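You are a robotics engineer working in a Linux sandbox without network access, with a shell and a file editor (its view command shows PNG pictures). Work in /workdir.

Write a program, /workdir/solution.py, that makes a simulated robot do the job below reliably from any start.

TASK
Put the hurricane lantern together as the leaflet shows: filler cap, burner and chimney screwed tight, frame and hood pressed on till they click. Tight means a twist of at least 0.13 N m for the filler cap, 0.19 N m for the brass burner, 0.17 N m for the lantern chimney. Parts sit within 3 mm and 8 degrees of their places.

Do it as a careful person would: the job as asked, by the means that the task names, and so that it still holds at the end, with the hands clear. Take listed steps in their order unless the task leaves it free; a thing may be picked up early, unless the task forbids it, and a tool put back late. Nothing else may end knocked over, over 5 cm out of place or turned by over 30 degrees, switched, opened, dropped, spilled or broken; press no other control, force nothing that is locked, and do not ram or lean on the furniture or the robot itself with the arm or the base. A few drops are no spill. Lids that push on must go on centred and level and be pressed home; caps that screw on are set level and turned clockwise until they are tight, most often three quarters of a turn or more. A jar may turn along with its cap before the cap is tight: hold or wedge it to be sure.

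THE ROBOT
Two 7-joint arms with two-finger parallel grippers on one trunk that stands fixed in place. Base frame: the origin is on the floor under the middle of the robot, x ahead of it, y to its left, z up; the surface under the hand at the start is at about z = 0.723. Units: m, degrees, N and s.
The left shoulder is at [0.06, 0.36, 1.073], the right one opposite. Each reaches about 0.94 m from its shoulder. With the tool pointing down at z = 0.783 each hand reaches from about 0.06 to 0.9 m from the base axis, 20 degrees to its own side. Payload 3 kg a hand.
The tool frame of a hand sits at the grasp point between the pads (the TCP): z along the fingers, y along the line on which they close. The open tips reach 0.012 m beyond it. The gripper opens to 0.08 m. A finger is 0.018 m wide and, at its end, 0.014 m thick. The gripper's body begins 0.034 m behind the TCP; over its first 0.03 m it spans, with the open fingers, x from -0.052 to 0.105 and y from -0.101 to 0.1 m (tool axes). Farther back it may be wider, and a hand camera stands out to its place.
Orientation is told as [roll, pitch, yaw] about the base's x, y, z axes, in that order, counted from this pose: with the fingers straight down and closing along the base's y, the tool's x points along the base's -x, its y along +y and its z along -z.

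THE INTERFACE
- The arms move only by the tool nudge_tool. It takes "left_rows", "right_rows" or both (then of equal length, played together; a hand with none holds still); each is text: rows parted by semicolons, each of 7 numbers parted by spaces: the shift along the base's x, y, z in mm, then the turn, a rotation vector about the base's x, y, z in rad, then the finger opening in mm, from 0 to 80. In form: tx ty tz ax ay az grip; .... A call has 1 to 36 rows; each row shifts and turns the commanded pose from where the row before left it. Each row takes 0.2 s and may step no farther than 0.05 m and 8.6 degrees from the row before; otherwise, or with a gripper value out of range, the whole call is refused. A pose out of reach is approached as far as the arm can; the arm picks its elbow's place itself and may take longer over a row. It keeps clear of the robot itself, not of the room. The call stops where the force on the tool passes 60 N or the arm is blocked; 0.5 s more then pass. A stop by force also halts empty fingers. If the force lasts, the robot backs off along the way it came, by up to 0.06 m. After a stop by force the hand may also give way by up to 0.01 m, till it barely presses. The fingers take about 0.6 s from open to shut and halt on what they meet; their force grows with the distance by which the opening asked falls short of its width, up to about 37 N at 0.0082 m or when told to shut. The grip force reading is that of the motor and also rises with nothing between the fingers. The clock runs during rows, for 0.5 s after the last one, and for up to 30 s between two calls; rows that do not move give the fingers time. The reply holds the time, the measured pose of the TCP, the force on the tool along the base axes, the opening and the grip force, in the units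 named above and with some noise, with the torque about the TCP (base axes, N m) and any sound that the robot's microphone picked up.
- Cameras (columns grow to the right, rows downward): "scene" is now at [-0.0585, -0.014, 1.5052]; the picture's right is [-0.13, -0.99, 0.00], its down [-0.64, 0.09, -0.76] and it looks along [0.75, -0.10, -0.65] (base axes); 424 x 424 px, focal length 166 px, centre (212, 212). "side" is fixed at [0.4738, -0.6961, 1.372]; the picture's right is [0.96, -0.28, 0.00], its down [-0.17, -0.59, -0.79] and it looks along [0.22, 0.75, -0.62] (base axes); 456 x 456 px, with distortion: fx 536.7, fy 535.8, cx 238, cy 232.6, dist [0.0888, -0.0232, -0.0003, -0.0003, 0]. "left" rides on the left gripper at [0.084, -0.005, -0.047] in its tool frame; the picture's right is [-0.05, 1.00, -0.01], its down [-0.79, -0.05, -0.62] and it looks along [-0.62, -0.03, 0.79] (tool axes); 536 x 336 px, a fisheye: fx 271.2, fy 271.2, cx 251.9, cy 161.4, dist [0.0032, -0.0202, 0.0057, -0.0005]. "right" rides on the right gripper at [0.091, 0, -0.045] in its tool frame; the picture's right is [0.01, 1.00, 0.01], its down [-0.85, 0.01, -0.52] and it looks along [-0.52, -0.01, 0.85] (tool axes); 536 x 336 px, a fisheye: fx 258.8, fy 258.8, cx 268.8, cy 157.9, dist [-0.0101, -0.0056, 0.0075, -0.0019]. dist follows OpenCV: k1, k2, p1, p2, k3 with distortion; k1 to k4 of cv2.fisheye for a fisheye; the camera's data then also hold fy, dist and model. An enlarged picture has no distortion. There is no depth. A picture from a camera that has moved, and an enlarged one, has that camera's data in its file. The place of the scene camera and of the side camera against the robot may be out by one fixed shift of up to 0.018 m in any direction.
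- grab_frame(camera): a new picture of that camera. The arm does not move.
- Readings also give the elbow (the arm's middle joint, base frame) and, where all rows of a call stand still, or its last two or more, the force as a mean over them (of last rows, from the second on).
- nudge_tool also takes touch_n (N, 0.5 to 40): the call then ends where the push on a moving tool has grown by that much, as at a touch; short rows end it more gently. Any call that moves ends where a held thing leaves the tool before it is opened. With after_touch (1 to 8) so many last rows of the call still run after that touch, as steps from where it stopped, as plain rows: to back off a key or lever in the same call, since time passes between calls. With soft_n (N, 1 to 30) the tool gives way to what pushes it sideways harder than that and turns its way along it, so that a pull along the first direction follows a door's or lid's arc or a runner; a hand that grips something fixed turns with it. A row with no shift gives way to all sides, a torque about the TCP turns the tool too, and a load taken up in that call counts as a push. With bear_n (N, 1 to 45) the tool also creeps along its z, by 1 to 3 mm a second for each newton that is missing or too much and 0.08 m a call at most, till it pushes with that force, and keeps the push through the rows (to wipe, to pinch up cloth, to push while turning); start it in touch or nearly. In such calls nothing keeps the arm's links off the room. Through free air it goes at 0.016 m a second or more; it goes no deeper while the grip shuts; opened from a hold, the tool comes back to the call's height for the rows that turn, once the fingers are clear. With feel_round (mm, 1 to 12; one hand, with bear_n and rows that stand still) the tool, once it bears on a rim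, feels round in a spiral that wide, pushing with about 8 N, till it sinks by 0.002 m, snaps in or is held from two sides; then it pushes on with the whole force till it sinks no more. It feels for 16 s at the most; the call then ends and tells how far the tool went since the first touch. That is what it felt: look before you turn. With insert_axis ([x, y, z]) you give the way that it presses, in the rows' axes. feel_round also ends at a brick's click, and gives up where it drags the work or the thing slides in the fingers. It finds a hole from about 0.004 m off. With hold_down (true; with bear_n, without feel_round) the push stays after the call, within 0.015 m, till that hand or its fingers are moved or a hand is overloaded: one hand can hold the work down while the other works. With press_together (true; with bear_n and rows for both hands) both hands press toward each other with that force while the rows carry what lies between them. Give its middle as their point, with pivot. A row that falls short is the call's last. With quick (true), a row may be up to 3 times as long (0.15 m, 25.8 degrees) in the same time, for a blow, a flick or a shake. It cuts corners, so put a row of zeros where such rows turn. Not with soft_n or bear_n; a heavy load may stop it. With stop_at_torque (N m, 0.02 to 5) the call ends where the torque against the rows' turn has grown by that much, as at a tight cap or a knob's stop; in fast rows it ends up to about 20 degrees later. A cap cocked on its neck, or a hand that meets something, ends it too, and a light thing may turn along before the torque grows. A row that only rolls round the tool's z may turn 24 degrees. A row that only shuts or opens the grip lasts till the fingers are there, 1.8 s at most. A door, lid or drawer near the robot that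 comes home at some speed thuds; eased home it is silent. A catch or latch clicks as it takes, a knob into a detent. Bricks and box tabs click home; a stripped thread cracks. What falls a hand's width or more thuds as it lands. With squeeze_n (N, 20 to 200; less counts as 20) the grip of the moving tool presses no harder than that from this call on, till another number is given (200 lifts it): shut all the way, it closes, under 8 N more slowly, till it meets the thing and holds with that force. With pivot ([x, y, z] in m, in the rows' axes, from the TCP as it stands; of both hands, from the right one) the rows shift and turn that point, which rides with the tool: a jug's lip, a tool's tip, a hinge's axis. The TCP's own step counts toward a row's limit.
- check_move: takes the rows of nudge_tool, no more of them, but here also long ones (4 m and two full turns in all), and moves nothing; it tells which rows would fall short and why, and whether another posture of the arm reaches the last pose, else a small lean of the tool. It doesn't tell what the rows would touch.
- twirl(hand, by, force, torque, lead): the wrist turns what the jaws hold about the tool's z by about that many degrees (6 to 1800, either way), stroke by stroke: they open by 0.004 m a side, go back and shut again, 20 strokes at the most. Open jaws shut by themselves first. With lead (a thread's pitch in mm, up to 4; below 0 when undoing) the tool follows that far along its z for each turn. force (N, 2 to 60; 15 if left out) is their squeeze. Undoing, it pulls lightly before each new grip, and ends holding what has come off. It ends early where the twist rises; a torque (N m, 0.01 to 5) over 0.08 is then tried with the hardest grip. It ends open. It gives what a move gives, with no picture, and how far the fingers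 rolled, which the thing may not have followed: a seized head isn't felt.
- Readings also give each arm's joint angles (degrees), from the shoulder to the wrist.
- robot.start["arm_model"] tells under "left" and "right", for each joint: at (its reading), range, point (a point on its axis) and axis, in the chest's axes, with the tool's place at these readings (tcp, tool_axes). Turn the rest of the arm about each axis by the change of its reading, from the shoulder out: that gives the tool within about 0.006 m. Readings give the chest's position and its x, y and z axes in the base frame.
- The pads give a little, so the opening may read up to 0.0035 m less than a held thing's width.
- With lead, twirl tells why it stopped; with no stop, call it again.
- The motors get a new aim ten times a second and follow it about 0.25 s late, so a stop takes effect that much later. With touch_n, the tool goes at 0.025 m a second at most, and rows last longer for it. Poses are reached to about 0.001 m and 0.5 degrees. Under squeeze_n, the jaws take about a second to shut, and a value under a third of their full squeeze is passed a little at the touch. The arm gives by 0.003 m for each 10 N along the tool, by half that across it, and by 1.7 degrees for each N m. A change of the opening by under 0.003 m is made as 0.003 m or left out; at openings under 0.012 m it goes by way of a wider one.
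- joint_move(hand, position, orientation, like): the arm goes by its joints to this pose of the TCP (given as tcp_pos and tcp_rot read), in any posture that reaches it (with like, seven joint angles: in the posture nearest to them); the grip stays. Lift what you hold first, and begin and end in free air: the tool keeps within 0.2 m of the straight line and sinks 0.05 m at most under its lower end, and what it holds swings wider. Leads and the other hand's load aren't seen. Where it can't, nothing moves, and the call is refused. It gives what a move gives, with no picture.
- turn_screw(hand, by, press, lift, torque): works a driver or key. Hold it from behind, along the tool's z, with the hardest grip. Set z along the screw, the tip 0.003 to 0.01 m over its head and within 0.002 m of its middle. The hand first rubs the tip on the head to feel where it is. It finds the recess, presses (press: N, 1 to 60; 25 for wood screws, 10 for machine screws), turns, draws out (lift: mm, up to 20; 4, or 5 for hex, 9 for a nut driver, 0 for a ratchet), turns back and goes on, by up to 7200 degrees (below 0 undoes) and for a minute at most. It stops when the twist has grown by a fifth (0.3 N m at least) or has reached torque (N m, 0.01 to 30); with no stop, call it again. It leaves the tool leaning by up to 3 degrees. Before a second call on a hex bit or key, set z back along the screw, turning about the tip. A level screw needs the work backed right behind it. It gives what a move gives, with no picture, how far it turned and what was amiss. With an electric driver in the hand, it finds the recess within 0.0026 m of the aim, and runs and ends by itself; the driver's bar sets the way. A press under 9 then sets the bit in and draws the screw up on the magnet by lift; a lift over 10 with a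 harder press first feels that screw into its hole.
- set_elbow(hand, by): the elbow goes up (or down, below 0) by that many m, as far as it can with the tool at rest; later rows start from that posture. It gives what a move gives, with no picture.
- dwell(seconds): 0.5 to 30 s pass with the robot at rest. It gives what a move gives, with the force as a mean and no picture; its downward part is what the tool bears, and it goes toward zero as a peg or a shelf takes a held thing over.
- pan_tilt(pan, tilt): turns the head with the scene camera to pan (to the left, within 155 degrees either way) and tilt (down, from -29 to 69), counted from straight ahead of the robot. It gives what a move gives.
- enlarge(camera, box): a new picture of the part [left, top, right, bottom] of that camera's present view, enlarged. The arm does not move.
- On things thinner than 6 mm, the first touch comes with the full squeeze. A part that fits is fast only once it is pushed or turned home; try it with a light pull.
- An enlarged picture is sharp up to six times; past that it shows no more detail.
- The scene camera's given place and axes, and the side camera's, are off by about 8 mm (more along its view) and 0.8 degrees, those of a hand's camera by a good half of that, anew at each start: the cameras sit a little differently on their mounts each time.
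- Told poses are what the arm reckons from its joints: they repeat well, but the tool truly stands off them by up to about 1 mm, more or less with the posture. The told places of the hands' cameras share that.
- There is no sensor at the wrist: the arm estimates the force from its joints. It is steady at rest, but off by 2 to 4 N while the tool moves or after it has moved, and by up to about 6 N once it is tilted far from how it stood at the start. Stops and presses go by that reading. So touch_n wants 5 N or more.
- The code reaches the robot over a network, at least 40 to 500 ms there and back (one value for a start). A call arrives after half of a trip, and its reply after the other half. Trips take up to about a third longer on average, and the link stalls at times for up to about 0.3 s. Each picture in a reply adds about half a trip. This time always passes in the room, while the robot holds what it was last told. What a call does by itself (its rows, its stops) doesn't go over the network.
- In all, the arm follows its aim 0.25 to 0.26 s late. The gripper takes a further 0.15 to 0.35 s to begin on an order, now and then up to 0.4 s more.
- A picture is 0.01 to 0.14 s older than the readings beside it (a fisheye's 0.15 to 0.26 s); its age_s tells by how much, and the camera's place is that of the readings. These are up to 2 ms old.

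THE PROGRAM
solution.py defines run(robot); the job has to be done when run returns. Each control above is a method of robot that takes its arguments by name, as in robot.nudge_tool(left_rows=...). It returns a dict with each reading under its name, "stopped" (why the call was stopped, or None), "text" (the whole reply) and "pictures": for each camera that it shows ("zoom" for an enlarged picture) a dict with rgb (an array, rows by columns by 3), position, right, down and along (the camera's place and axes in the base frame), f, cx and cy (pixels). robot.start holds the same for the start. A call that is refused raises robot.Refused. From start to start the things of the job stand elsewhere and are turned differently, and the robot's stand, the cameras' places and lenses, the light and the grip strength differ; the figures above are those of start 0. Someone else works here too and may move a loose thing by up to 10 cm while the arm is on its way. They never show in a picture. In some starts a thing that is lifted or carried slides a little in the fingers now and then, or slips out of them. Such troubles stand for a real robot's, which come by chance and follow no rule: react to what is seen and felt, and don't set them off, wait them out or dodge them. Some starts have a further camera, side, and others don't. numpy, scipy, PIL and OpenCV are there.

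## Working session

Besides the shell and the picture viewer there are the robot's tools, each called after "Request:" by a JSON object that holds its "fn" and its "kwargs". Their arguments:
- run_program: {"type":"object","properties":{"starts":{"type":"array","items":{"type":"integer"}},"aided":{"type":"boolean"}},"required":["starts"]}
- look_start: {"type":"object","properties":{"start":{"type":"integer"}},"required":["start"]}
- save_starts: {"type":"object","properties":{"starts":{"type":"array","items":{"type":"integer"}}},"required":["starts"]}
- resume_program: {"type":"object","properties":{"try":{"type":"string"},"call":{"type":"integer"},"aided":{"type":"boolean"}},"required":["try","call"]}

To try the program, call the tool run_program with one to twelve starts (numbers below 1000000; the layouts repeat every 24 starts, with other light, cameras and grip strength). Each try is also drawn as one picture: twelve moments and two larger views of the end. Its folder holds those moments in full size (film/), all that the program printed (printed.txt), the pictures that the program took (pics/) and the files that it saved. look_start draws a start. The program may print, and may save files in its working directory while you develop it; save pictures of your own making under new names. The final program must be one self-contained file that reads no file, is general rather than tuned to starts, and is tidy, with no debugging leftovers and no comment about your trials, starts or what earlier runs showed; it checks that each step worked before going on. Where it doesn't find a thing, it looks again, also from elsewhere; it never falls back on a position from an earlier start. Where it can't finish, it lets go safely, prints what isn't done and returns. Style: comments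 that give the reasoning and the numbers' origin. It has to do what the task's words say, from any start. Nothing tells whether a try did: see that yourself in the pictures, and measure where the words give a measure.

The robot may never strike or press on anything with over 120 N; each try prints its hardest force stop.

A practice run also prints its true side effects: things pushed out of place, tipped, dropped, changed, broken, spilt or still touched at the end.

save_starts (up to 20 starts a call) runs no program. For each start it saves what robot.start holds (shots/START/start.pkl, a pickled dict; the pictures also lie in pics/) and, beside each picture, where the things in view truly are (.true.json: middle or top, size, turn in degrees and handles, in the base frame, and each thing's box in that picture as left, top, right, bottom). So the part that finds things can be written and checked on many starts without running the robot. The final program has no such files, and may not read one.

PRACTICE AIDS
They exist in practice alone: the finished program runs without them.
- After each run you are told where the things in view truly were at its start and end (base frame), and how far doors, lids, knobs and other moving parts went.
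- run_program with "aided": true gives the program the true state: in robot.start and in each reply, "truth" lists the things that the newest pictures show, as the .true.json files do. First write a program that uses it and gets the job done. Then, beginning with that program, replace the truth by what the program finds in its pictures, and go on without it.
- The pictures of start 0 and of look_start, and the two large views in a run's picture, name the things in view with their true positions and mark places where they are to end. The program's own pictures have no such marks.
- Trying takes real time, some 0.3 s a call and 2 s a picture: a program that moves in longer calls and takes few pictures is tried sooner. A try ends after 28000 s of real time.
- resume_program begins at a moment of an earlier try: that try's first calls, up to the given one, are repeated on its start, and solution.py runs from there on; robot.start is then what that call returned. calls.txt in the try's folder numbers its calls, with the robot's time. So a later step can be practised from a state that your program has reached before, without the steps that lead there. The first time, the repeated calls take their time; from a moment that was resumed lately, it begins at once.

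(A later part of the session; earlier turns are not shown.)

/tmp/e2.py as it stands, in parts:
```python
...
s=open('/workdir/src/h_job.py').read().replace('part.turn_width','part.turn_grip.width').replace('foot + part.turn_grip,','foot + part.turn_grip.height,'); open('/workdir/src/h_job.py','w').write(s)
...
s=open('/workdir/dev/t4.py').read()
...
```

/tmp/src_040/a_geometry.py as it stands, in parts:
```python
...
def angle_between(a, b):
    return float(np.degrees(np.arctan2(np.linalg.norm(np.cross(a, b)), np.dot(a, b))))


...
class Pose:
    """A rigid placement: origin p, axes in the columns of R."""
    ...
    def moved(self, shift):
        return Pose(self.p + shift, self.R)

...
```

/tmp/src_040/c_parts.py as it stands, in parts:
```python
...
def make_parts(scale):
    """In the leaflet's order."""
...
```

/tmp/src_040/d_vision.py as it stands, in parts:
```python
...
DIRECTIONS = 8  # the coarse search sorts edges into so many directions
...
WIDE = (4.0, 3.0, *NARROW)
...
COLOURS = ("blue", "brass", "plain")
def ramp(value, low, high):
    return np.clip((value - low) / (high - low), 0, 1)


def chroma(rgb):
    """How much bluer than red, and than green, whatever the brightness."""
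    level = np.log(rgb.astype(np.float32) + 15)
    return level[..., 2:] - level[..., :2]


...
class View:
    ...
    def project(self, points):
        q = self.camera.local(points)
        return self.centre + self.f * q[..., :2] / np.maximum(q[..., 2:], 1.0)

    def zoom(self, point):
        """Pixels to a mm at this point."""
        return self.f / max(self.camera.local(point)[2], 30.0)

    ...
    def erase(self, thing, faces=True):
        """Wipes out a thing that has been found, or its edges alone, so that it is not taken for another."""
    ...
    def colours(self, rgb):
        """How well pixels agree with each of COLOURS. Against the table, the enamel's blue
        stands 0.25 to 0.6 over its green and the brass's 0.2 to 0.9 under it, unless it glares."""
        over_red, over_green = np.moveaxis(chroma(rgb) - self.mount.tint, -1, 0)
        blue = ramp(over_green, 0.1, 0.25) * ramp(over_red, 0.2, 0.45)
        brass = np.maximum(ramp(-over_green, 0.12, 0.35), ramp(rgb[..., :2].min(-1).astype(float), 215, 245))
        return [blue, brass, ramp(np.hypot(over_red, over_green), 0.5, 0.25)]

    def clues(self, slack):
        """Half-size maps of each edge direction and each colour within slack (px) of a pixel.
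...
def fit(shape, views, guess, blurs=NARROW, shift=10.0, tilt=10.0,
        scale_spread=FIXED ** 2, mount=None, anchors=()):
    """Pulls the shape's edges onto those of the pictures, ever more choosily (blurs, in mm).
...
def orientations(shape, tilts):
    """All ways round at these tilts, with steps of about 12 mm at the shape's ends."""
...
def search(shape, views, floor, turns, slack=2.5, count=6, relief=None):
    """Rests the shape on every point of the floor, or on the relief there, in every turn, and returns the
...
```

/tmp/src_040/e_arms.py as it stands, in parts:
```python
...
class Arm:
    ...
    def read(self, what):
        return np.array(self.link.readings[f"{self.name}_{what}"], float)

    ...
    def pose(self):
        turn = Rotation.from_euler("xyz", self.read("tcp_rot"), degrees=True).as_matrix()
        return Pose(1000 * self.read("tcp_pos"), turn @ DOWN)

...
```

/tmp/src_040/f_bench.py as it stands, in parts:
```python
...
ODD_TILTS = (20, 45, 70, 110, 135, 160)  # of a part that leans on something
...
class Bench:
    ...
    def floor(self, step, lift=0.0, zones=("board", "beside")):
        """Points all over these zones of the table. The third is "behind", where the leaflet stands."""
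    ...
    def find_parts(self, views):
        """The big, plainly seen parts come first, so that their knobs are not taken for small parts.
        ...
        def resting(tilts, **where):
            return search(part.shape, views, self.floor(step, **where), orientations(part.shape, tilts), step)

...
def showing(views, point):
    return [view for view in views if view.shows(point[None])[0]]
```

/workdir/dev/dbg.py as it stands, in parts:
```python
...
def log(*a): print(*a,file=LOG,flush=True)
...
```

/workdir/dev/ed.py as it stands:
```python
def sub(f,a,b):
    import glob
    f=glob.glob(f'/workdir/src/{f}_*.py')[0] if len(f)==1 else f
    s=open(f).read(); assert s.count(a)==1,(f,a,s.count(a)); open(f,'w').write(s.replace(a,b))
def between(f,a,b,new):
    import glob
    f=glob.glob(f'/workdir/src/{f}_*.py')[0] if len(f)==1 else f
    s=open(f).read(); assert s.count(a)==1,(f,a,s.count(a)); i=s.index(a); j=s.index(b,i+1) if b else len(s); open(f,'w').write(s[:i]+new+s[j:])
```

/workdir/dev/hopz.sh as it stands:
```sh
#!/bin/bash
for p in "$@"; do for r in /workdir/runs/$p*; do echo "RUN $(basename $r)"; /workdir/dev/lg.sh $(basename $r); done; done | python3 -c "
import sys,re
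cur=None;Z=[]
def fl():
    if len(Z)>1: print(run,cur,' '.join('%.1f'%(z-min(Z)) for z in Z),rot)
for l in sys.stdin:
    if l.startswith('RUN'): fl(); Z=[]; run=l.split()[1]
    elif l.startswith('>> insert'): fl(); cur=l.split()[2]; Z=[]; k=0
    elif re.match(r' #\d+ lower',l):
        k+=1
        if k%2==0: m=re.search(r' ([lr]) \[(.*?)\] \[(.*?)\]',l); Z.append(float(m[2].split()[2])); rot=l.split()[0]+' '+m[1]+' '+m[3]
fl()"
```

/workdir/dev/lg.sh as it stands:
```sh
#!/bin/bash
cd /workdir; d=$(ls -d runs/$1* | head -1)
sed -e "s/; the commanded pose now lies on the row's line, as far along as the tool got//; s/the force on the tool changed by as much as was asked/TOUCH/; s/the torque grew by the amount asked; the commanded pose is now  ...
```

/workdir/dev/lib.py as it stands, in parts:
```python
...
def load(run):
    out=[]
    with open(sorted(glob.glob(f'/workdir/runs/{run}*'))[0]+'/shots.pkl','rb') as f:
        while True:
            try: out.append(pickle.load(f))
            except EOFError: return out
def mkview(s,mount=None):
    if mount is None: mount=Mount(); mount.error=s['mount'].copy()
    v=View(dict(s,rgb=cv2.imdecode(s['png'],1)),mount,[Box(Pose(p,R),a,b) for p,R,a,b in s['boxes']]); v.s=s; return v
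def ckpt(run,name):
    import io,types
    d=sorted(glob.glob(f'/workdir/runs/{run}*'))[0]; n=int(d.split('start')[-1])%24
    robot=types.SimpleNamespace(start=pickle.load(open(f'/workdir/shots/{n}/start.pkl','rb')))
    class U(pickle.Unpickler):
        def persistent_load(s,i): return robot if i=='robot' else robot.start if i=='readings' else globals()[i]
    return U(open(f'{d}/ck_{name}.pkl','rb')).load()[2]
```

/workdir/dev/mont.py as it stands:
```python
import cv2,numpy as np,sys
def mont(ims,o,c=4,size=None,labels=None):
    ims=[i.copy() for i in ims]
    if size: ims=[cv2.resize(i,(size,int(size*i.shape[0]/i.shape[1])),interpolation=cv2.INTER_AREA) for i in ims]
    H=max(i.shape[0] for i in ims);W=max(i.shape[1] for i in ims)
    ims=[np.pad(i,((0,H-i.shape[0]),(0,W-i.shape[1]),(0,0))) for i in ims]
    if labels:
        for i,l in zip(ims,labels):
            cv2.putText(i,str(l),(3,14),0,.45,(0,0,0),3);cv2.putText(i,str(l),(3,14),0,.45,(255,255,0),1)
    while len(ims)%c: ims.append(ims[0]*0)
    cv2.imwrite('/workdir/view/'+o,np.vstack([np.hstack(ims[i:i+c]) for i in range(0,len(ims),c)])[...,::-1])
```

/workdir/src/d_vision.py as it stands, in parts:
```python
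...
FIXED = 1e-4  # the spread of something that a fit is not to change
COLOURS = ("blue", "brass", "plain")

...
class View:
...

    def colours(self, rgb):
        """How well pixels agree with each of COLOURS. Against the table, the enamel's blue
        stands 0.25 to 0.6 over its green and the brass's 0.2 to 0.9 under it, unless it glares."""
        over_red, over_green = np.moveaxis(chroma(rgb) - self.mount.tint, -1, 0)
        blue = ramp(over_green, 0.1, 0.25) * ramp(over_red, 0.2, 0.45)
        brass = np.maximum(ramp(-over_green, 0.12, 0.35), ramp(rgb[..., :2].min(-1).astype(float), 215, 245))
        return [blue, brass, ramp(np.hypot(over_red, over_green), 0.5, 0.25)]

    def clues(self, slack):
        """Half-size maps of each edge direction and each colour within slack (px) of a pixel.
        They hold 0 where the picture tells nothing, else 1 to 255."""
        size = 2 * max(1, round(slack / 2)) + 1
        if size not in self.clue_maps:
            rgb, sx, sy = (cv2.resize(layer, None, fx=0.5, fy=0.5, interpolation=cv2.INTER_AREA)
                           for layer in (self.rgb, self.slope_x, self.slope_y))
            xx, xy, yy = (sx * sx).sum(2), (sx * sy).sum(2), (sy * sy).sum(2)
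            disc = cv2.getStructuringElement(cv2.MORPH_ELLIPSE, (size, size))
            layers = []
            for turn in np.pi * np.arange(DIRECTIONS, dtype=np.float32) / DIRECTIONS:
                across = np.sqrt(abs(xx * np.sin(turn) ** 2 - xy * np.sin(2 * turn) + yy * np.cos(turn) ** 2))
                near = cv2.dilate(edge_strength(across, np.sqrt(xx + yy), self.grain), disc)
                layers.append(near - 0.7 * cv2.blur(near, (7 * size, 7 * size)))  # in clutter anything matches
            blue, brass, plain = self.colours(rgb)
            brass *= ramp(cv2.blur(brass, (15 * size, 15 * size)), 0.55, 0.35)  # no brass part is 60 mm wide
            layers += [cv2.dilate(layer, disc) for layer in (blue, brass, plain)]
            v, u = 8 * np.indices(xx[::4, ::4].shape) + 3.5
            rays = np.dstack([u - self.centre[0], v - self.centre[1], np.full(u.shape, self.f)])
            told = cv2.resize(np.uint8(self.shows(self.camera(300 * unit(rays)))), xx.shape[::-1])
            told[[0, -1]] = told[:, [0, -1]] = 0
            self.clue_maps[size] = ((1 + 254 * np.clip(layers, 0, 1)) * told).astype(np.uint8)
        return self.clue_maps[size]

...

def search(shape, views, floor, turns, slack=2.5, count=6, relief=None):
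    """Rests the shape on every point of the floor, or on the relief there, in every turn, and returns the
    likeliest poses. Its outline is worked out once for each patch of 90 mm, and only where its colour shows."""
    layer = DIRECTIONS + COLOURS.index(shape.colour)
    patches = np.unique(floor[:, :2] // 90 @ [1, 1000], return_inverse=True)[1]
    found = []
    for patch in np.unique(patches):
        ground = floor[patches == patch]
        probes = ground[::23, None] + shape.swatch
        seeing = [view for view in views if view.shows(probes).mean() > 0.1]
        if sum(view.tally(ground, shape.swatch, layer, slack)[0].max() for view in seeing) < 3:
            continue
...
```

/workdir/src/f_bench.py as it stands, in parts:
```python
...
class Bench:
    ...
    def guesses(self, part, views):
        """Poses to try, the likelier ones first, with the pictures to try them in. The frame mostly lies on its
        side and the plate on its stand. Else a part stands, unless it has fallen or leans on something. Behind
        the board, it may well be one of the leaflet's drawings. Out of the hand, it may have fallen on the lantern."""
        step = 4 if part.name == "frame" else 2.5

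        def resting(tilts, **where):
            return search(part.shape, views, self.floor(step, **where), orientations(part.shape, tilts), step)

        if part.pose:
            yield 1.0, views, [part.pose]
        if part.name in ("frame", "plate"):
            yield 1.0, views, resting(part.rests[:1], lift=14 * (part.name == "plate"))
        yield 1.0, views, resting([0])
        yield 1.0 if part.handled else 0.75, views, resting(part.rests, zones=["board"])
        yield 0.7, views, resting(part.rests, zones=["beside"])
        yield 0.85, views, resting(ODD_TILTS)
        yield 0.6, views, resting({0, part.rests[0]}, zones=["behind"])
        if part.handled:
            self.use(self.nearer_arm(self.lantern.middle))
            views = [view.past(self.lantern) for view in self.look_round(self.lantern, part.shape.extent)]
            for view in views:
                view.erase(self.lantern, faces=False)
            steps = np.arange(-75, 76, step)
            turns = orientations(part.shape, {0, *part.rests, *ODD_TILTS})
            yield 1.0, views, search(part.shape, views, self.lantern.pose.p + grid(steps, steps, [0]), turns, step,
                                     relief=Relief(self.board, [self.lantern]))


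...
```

View /workdir/view/a.png

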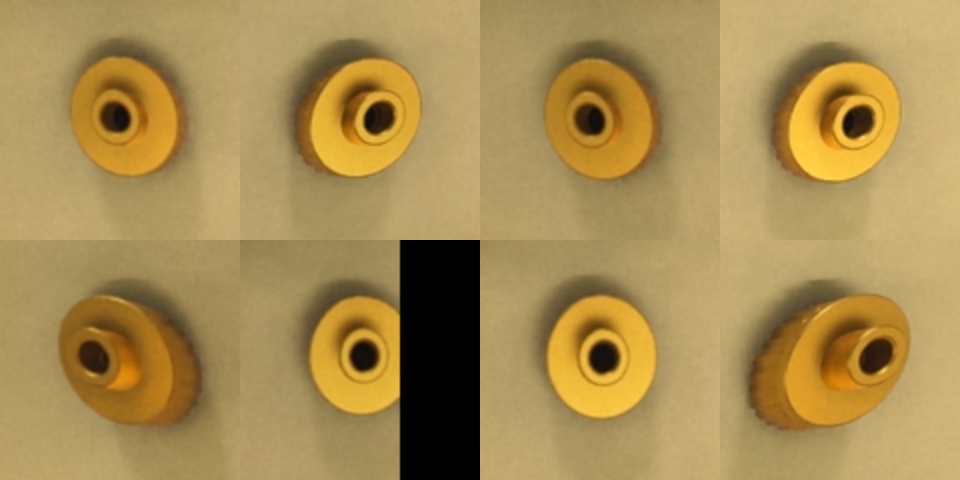

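```bash
cd /workdir/dev && cat > t18.py <<'E'
# colour of brass parts against their surroundings, first survey of each run
from lib import *
R=[]
for d in sorted(glob.glob('/workdir/runs/0[234][0-9]_*')):
    run=d.split('/')[-1]
    if run[:3] not in('027','031','036','037','038','040'): continue
    S=load(run)[:16]; V=[mkview(s) for s in S]; T=S[-1]['truth']
    for cam in('left','right'):
        W=[v for v in V if v.s['cam']==cam]; tint=np.median([chroma(v.rgb[::8,::8]) for v in W],(0,1,2))
        for v in W: v.mount.tint=tint
    o=[]
    for n in('cap','burner','wick'):
        c=1000*np.array(T[n]['centre'])+(n=='wick')*14*Z*(T[n]['tilt']<20); r=[]
        for v in showing(V,c):
            u,w=v.project(c); k=v.zoom(c); yy,xx=np.indices(v.rgb.shape[:2]); dd=np.hypot(xx-u,yy-w)/k
            y=-(chroma(v.rgb)-v.mount.tint)[...,1]
            m=v.clues(2.5*k)[DIRECTIONS+1]
            r.append((np.percentile(y[dd<8],70),np.median(y[(dd>25)&(dd<45)]),m[int(w/2),int(u/2)]/255))
        o.append(np.mean(r,0)); 
        if o[-1][2]<.85 or o[-1][1]>.15: print(run,n,o[-1].round(2),tint.round(2))
    R.append(o)
print(np.percentile(R,[0,10,50,90,100],0).transpose(1,2,0).round(2))
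E
python3 t18.py
```

```text
027_start13 wick [0.11 0.1  0.03] [-0.29 -0.14]
027_start7 cap [ 0.38 -0.02  0.75] [-0.32 -0.23]
031_start61 wick [0.09 0.07 0.  ] [-0.34 -0.16]
031_start68 wick [0.6  0.01 0.67] [-0.33 -0.19]
036_start74 wick [ 0.11 -0.    0.74] [-0.33 -0.16]
036_start77 cap [0.26 0.01 0.84] [-0.27 -0.1 ]
037_start80 burner [0.48 0.15 0.76] [-0.28 -0.1 ]
037_start80 wick [0.18 0.1  0.58] [-0.28 -0.1 ]
037_start86 burner [0.79 0.18 0.94] [-0.21 -0.07]
037_start86 wick [0.56 0.17 1.  ] [-0.21 -0.07]
037_start89 wick [ 0.12 -0.01  0.64] [-0.2  -0.07]
037_start91 burner [ 0.59 -0.03  0.67] [-0.32 -0.15]
038_start86 burner [0.79 0.18 0.95] [-0.21 -0.07]
040_start101 cap [0.37 0.01 0.85] [-0.26 -0.1 ]
040_start101 burner [ 0.65 -0.01  0.61] [-0.26 -0.1 ]
040_start107 cap [0.89 0.22 0.6 ] [-0.44 -0.19]
040_start107 burner [0.9  0.2  0.57] [-0.44 -0.19]
040_start107 wick [0.73 0.23 0.63] [-0.44 -0.19]
040_start109 wick [0.15 0.08 0.63] [-0.37 -0.27]
[[[ 0.04  0.29  0.51  0.73  0.96]
  [-0.04 -0.02  0.    0.08  0.22]
  [ 0.6   0.87  1.    1.    1.  ]]

 [[ 0.43  0.48  0.73  0.98  1.13]
  [-0.04 -0.03  0.    0.09  0.2 ]
  [ 0.57  1.    1.    1.    1.  ]]

 [[ 0.09  0.18  0.42  0.61  0.74]
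  [-0.03 -0.02  0.    0.07  0.23]
  [ 0.    0.66  1.    1.    1.  ]]]
```

```bash
cd /workdir/dev && python3 - <<'E'
from ed import *
between('d','''    def colours(self, rgb):''','''    def clues''','''    def colours(self, rgb, span):
        """How well pixels agree with each of COLOURS. Against the table, the enamel's blue stands 0.25 to 0.6
        over its green and the brass's 0.2 to 0.9 under it, unless it glares. Bare wood may be yellow or glare
        too, but it fills a span (px) that is wider than any brass part."""
        over_red, over_green = np.moveaxis(chroma(rgb) - self.mount.tint, -1, 0)
        blue = ramp(over_green, 0.1, 0.25) * ramp(over_red, 0.2, 0.45)
        wood = cv2.medianBlur(np.uint8(255 * ramp(-over_green, 0, 1)), min(span, 255)) / 255
        brass = np.maximum(ramp(-over_green - wood, 0.12, 0.35), ramp(rgb[..., :2].min(-1).astype(float), 215, 245))
        brass *= ramp(cv2.blur(brass, (span, span)), 0.55, 0.35)
        return [blue, brass, ramp(np.hypot(over_red, over_green), 0.5, 0.25), np.ones(blue.shape)]

''')
between('d','''            blue, brass, plain = self.colours(rgb)''','''            v, u = 8 * np.indices''','''            layers += [cv2.dilate(layer, disc) for layer in self.colours(rgb, 15 * size)]
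''')
sub('d','''COLOURS = ("blue", "brass", "plain")''','''COLOURS = ("blue", "brass", "plain", "any")''')
sub('d','''count=6, relief=None):''','''count=6, relief=None, colour=None):''')
sub('d','''COLOURS.index(shape.colour)''','''COLOURS.index(colour or shape.colour)''')
sub('f','''        def resting(tilts, **where):
            return search(part.shape, views, self.floor(step, **where), orientations(part.shape, tilts), step)
''','''        def resting(tilts, colour=None, **where):
            turns = orientations(part.shape, tilts)
            return search(part.shape, views, self.floor(step, **where), turns, step, colour=colour)
''')
sub('f','''        yield 0.85, views, resting(ODD_TILTS)
''','''        yield 0.85, views, resting(ODD_TILTS)
        yield 0.7, views, resting(part.rests[:1], colour="any")  # the light may falsify it
''')
E
cat > t19.py <<'E'
# find_parts on the first survey of each run: t19.py k n
from lib import *
import types
D=[d for d in sorted(glob.glob('/workdir/runs/0[2-9][0-9]_*')) if glob.glob(d+'/ck_burner.pkl') and glob.glob(d+'/ck_cap.pkl') and d.split('/')[-1]>'027']
for d in D[int(sys.argv[1])::int(sys.argv[2])]:
    run=d.split('/')[-1]; j=ckpt(run,'burner'); S=load(run)[:16]; T=S[-1]['truth']
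    sc=float(re.search(r'<< calibrate .*\] (\S+)',open(d+'/log.txt').read())[1])
    j.lantern,*j.loose=make_parts(sc)
    with open(d+'/fits.pkl','rb') as f:
        for _ in range(4):
            x=pickle.load(f)
            if x['who']=='calibrate': j.lantern.pose=Pose(*x['pose'])
    V=[mkview(s,j.arms[s['cam']=='right'].mount) for s in S]; t=time.time(); j.find_parts(V)
    e={p.name:(999 if not p.pose else np.linalg.norm(p.middle-1000*np.array(T[p.name]['centre'])),p.pose and abs(p.pose.tilt-T[p.name]['tilt'])) for p in j.loose}
    print(run[1:3]+':'+run[9:],'%.0fs'%(time.time()-t),*['%s %.0f/%.0f'%(k,v[0],v[1] or 0) for k,v in e.items() if v[0]>5 or v[1]>10],end=' | ',flush=True)
E
timeout 570 python3 t19.py 0 2 > /tmp/o1 2>&1 & timeout 570 python3 t19.py 1 2 > /tmp/o2 2>&1; wait; cat /tmp/o1 /tmp/o2
```

```text
27:12 20s | 27:14 18s | 27:16 20s | 27:19 19s | 27:3 22s | 31:49 18s | 31:56 17s | 31:59 18s | 31:66 20s | 31:69 18s | 34:24 18s | 35:26 19s | 35:29 21s | 35:34 17s | 35:39 18s | 36:72 18s | 36:76 20s | 36:78 24s | 36:82 17s | 36:85 31s | 37:73 18s | 37:79 20s | 37:84 21s | 37:88 22s | 37:91 60s | 38:86 20s | 27:13 28s | 27:15 20s | 27:17 22s | 27:23 21s | 27:7 17s | 31:51 20s | 31:58 18s | 31:61 30s | 31:68 18s | 31:70 18s | 34:25 18s | 35:27 21s | 35:32 17s | 35:37 66s | 35:44 18s | 36:74 19s | 36:77 19s | 36:81 16s guard 8/1 | 36:83 19s | 36:92 20s | 37:75 21s | 37:80 29s | 37:87 23s | 37:89 23s | 38:73 20s | 
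```

```bash
cd /workdir && dev/hopz.sh 038 040; dev/lg.sh 040_start104 | awk '/CHECKPOINT globe/{f=1} f' | grep -v "^ fit.*?\| travel " | awk '/fit check_hold/{n++; if(n%5!=0) next} 1' | sed 's/ t[0-9]*\/[0-9.]*//' | cut -c1-150 | head -40; dev/lg.sh 040_start104 | grep "<< inspect \(cone\|plate\|globe\)" | cut -c1-200
```

```text
038_start86 globe 6.2 6.3 0.0 #526 r 0.1 -20.9 33.9
038_start88 globe 6.4 6.8 0.0 #482 l 0.6 -35.5 -22.5
038_start94 globe 4.4 0.0 #485 l 0.2 -9.9 -19.2
038_start95 burner 6.7 7.6 0.0 #214 l 0. -0.6 -21.9
040_start100 burner 5.5 5.4 0.0 #182 l 0.2 14.6 -44.6
040_start100 globe 5.2 0.0 #430 r 0. -20. 31.
040_start101 globe 4.8 6.4 6.0 5.8 4.7 6.1 4.9 0.0 #471 r 1. -13.2 42.1
040_start104 globe 0.2 1.0 0.5 0.3 0.0 1.7 0.1 1.4 1.1 1.1 0.5 1.2 0.8 1.3 1.1 #540 r -0.8 -6. 33.6
CHECKPOINT globe call 448
 fit measure_lantern tank [697.1 73.9 720.7] d [0.3 -0.2 0.6] tilt 0.0 yaw -86.2 sup 0.56 err[-0.9 -0.1 -0.3] t0
>> locate globe (1396s)
 #454 raise_elbow {by: 0.2} r [693.4 66.4 905.7] [0.1 -0.1 59.1] F[-0.3 -0.4 1.4] Mz-0.01 w79.9 [right hand out of reach, approached as far as the arm
 fit locate globe [704.1 -197.4 720.1] d [-0.1 -0. -0.2] tilt 0.2 sup 0.47 err[-0.9 0.5 -0.9] t0
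 fit locate globe [704.1 -197.4 720.1] d [-0.1 -0.1 -0.] tilt 0.2 sup 0.47 err[-0.9 0.5 -0.9] t0
 fit locate globe [704. -197.5 720.1] d [-0.1 -0.1 -0.] tilt 0.0 sup 0.46 err[-1. 0.5 -0.9] t0
>> pick globe (1404s)
<< plan right lean 0 cost 0.0 w51 from tilt 0 T:globe [705, -198, 758] y-87 t0 z[721, 796]
 fit pick globe [703.9 -197.7 720.2] d [-0.1 -0.2 0.1] tilt 0.1 sup 0.40 err[-1.1 0.2 -0.8] t0
 #461 pick r [703.5 -197.5 817.9] [0.1 0.1 14.9] F[-1. 0.2 0.4] Mz-0.02 w66.0 
 #462 pick r [703.9 -197.3 800.1] [0.1 0.1 14.9] F[-0.1 -0.3 -0.5] Mz0.06 w66.0 
 #463 pick {squeeze_n: 20} r [703.9 -197.3 800.3] [0.1 0.1 14.9] F[-0.5 -0.2 -0.6] Mz0.06 w50.6 
 #464 pick r [703.4 -197.4 820.4] [0.1 0.1 14.9] F[-1.4 -1.1 -0.6] Mz-0.1 w50.6 
 fit check_hold globe [703.3 -197.1 740.5] d [0. 0.1 -0.] tilt 0.1 sup 0.39 err[-0.6 -0.1 -0.6] t0
>> insert globe (1414s)
 fit check_hold globe [692.4 73.8 802.1] d [-3.1 -0.9 1.4] tilt 7.7 sup 0.35 err[0.1 0.6 -2.9] t0
 fit lower tank [697.1 73.7 720.5] d [-0. -0.3 -0.2] tilt 0.0 yaw -86.3 sup 0.51 err[-0.9 -0.3 -0.5] t0
 #469 lower r [696. 74.6 871.3] [0.2 0.3 33.5] F[0.1 -0.4 0.9] Mz-0.08 w50.6 
 #470 lower r [696.9 74.4 867.2] [0.1 0.3 33.5] F[-0.4 -0.1 -0.9] Mz-0.08 w50.6 ["row 6: TOUCH"]
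 #471 insert r [696.5 74.4 872.8] [0.2 0.2 33.5] F[-0.3 -1.2 -0.9] Mz-0.12 w50.6 
 fit check_hold globe [691.5 73.5 794.8] d [-3.7 -0.8 1.7] tilt 9.3 sup 0.35 err[0.3 0.3 -3.1] t1
 fit lower tank [697. 73.6 720.6] d [-0.1 -0. 0.2] tilt 0.0 yaw -86.3 sup 0.51 err[-1. -0.4 -0.4] t0
 #474 lower r [697.2 74.1 872.2] [0.3 -0.4 33.5] F[-0.7 -0.4 -0.8] Mz-0.1 w50.6 
 #475 lower r [697.2 74.1 868.] [0.3 -0.4 33.5] F[-0.2 -1.6 -0.2] Mz-0.18 w50.6 ["row 5: TOUCH"]
 #476 insert r [697.6 74.1 872.4] [0.3 -0.4 33.5] F[-0.3 0.6 -0.4] Mz-0.18 w50.6 
 fit check_hold globe [693. 73. 793.8] d [-3.2 -1.3 1.5] tilt 8.6 sup 0.36 err[0.2 1.1 -2.6] t1
 fit lower tank [697.1 73.8 720.5] d [0.1 0.1 -0.2] tilt 0.0 yaw -86.3 sup 0.51 err[-0.9 -0.2 -0.5] t0
 #479 lower r [695.8 74. 871.4] [0. -0.9 33.5] F[-0.7 -0.7 -0.4] Mz-0.18 w50.6 
 #480 lower r [696.1 73.9 867.5] [-0.2 -1.1 33.5] F[0.3 -0.6 0.4] Mz-0.2 w50.6 ["row 5: TOUCH"]
 #481 insert r [695.7 74.2 872.9] [-0.1 -1.1 33.5] F[-1.8 0.1 -0.9] Mz-0.17 w50.6 
 fit check_hold globe [693. 73.7 794.3] d [-2.7 -0.8 1.3] tilt 6.6 sup 0.37 err[0. 0.3 -2.1] t0
 fit lower tank [697.1 74. 720.5] d [-0. 0.2 0.] tilt 0.0 yaw -86.3 sup 0.51 err[-0.9 -0. -0.5] t0
 #484 lower r [696.6 74.5 871.9] [-0.1 -1.1 33.5] F[0. 0.1 0.] Mz-0.09 w50.6 
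 #485 lower r [697.2 74.7 867.3] [-0.2 -1.1 33.5] F[-0.6 0.2 -0.2] Mz-0.09 w50.6 ["row 6: TOUCH"]
 #486 insert r [696.6 74.8 872.3] [-0.1 -1.1 33.5] F[-1. 0.1 -1.5] Mz-0.13 w50.6 
 fit check_hold globe [693. 74.3 793.1] d [-2.5 -0.2 1.] tilt 6.1 sup 0.35 err[-0.1 0.2 -2.1] t1
 fit lower tank [697.1 73.8 720.4] d [-0.1 -0.2 -0.1] tilt 0.0 yaw -86.3 sup 0.50 err[-0.9 -0.2 -0.6] t0
 #489 lower r [695.4 72.9 871.8] [0. -1.8 33.5] F[-0.6 -0.4 -0.2] Mz-0.1 w50.6 
 #490 lower r [695.9 74.1 867.] [0.1 -2.1 33.5] F[0.4 -0.6 -1.7] Mz-0.06 w50.6 ["row 6: TOUCH"]
<< inspect cone high home off [0.7 -0.7 -0.4] tilt 0.1 T:tank [698, 74, 745] y-86 t0 z[721, 769] | T:cone [699, 73, 780] y130 t0 z[754, 805]
<< inspect plate high home off [-0.7 0.6 0.1] tilt 0.1 T:tank [698, 74, 745] y-86 t0 z[721, 769] | T:plate [698, 74, 785] y-149 t0 z[780, 789]
<< inspect plate high home off [-1.3 0.1 -0.] tilt 0.2 T:tank [698, 74, 745] y-86 t0 z[721, 769] | T:plate [697, 74, 785] y-149 t0 z[780, 789]
<< inspect globe high missing off [5.7 -271.2 -62.2] tilt 0.3 T:tank [698, 74, 745] y-86 t0 z[721, 769] | T:globe [704, -198, 758] y-87 t0 z[721, 796]
<< inspect plate high home off [0.5 0.9 0.] tilt 0.5 T:tank [698, 75, 745] y-86 t0 z[721, 769] | T:plate [699, 76, 785] y-150 t0 z[780, 789]
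<< inspect globe high missing off [91.6 -151.5 -19.8] tilt 102.9 T:tank [698, 75, 745] y-86 t0 z[721, 769] | T:globe [772, -109, 754] y158 t103 z[699, 810]
<< inspect globe high home off [2.6 0.3 -0.4] tilt 0.2 T:tank [698, 75, 745] y-86 t0 z[721, 769] | T:globe [700, 75, 821] y-177 t0 z[783, 858]
```

```bash
cd /workdir/dev && sed -i "s/>'027'\]/>(sys.argv+['027'])[3]]/" t19.py && (timeout 500 python3 t19.py 0 1 040 > /tmp/o1 2>&1 &) ; cat > t20.py <<'E'
from lib import *
def hold(shape,views,guess,pen=1.13,tilt=1.5):
    A=[(fit(shape,views,guess.moved(-s*Z),shift=(.5,.5,.5+s/4),tilt=tilt),1.07 if s else 1.) for s in(0,3,6,9)]
    best=lambda:max(A,key=lambda a:a[0].support/a[1])[0]
    b=best(); A.append((fit(shape,views,b.pose,blurs=(6,*WIDE),shift=4,tilt=10),pen)); return best(),A[-1][0].support/b.support
E=[]
for d in sorted(glob.glob('/workdir/runs/0[2-9][0-9]_*')):
    run=d.split('/')[-1]
    if run[:3] not in('027','031','036','037','038','040') or not glob.glob(d+'/ck_globe.pkl'): continue
    S=[s for s in load(run) if s['part']=='globe' and s['tag'].startswith('check_hold/lower')]
    j=ckpt(run,'globe'); sh=j.loose[0].shape; s=S[0]; g=None
    with open(d+'/fits.pkl','rb') as f:
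        while True:
            x=pickle.load(f)
            if x['call']==s['call'] and not g: g=Pose(*x['guess'])
            if x['call']>s['call'] and x['name']=='tank': j.lantern.pose=Pose(*x['pose']); break
    T=s['truth']; ref=1000*(np.array(T['globe']['centre'])-T['tank']['centre'])+j.lantern.pose.p
    a,ra=hold(sh,[mkview(s)],g); v=mkview(s); v.erase(j.lantern,faces=False); b,rb=hold(sh,[v],g)
    e=[(p.p-ref)[:2] for p in(g,a.pose,b.pose)]; E.append(e)
    pl=1000*(np.array(T['plate']['centre'])-T['tank']['centre'])[:2]-(j.lantern.pose.R@j.stray)[:2]
    if len(S)>1 or max(a.pose.tilt,b.pose.tilt)>1.5: print(run[1:3],run[9:],'goes',len(S),'lean %.0f'%angle_between(s['tool'][1][:,2],-Z),*[x.round(1) for x in e],'tilt %.1f %.1f/%d'%(a.pose.tilt,b.pose.tilt,T['globe']['tilt']),'ratio %.2f %.2f'%(ra,rb),'plate err',pl.round(1))
print(np.mean(E,0).round(2),np.std(E,0).round(2))
E
python3 t20.py; sleep 100; cat /tmp/o1
```

```text
27 12 goes 3 lean 20 [-0.3  0.5] [-0.3  0.3] [-0.2  0.3] tilt 0.2 0.2/0 ratio 1.02 1.05 plate err [0.4 0.3]
27 7 goes 2 lean 20 [-0.9 -0.2] [-0.6 -0.2] [-0.6 -0.2] tilt 0.2 0.2/0 ratio 0.76 0.75 plate err [-0.1 -0. ]
31 59 goes 5 lean 0 [ 0.5 -0.6] [ 0.5 -0.7] [ 0.5 -0.7] tilt 0.1 0.1/0 ratio 0.90 0.61 plate err [-0.   0.7]
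36 82 goes 2 lean 0 [ 0.1 -0.3] [ 0.1 -0.2] [ 0.2 -0.2] tilt 0.1 0.1/0 ratio 1.00 0.99 plate err [0.1 0.5]
36 92 goes 1 lean 8 [-0.5  0.3] [-1.2  0.7] [-1.3  0.7] tilt 1.9 1.9/2 ratio 1.00 0.83 plate err [-0.2 -0.3]
37 88 goes 15 lean 20 [0.4 0.1] [0.5 0.6] [0.4 0.6] tilt 0.7 0.7/1 ratio 1.00 0.81 plate err [-0.4 -0.1]
37 91 goes 3 lean 20 [-0.  -0.7] [-0.4 -0.4] [-0.3 -0.4] tilt 0.4 0.4/0 ratio 0.94 0.99 plate err [ 0.1 -0.1]
38 86 goes 3 lean 20 [ 0.1 -0.5] [ 0.  -0.5] [ 0.1 -0.5] tilt 0.4 0.4/0 ratio 1.03 0.91 plate err [-0.2  0. ]
38 88 goes 3 lean 36 [ 2.5 -1.9] [ 1.5 -0.7] [ 2.  -3.5] tilt 1.1 3.2/6 ratio 1.02 0.79 plate err [ 0.3 -0.3]
38 94 goes 2 lean 10 [0.1 0.5] [-0.1  0.3] [0.1 0.2] tilt 0.2 0.1/0 ratio 0.99 1.01 plate err [ 0.6 -0.7]
40 100 goes 2 lean 20 [-0.8  0.2] [-0.5 -0.1] [-0.5 -0.1] tilt 0.3 0.3/0 ratio 1.06 1.09 plate err [1.1 0.5]
40 101 goes 8 lean 10 [0.1 0.4] [0.3 0.3] [0.3 0.3] tilt 0.1 0.1/0 ratio 0.92 0.92 plate err [0.1 0. ]
40 104 goes 16 lean 0 [-0.3  0.2] [-0.6  0. ] [-0.7 -0. ] tilt 0.2 0.2/0 ratio 0.82 0.83 plate err [ 0.7 -0.6]
[[-0.19 -0.11]
 [-0.23 -0.09]
 [-0.2  -0.14]] [[0.58 0.54]
 [0.48 0.46]
 [0.52 0.64]]
40:100 19s | 40:101 21s | 40:102 26s | 40:103 18s | 40:104 18s | 
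```

```bash
cd /workdir; cat /tmp/o1; ls; wc -l src/*; cat build.sh; ls runs 2>/dev/null | tail -5
```

```text
40:100 19s | 40:101 21s | 40:102 26s | 40:103 18s | 40:104 18s | 40:105 19s | NOTES.md
__pycache__
build.sh
dev
pics
runs
shots
solution.py
src
start0
view
   102 src/a_geometry.py
   178 src/b_shapes.py
   192 src/c_parts.py
   310 src/d_vision.py
   242 src/e_arms.py
   341 src/f_bench.py
   397 src/g_handling.py
   204 src/h_job.py
  1966 total
#!/bin/bash
cd /workdir; (for f in src/[a-y]_*.py "$@"; do cat $f; echo; echo; done) > solution.py; python3 -m py_compile solution.py
040_start105
040_start106
040_start107
040_start108
040_start109
```

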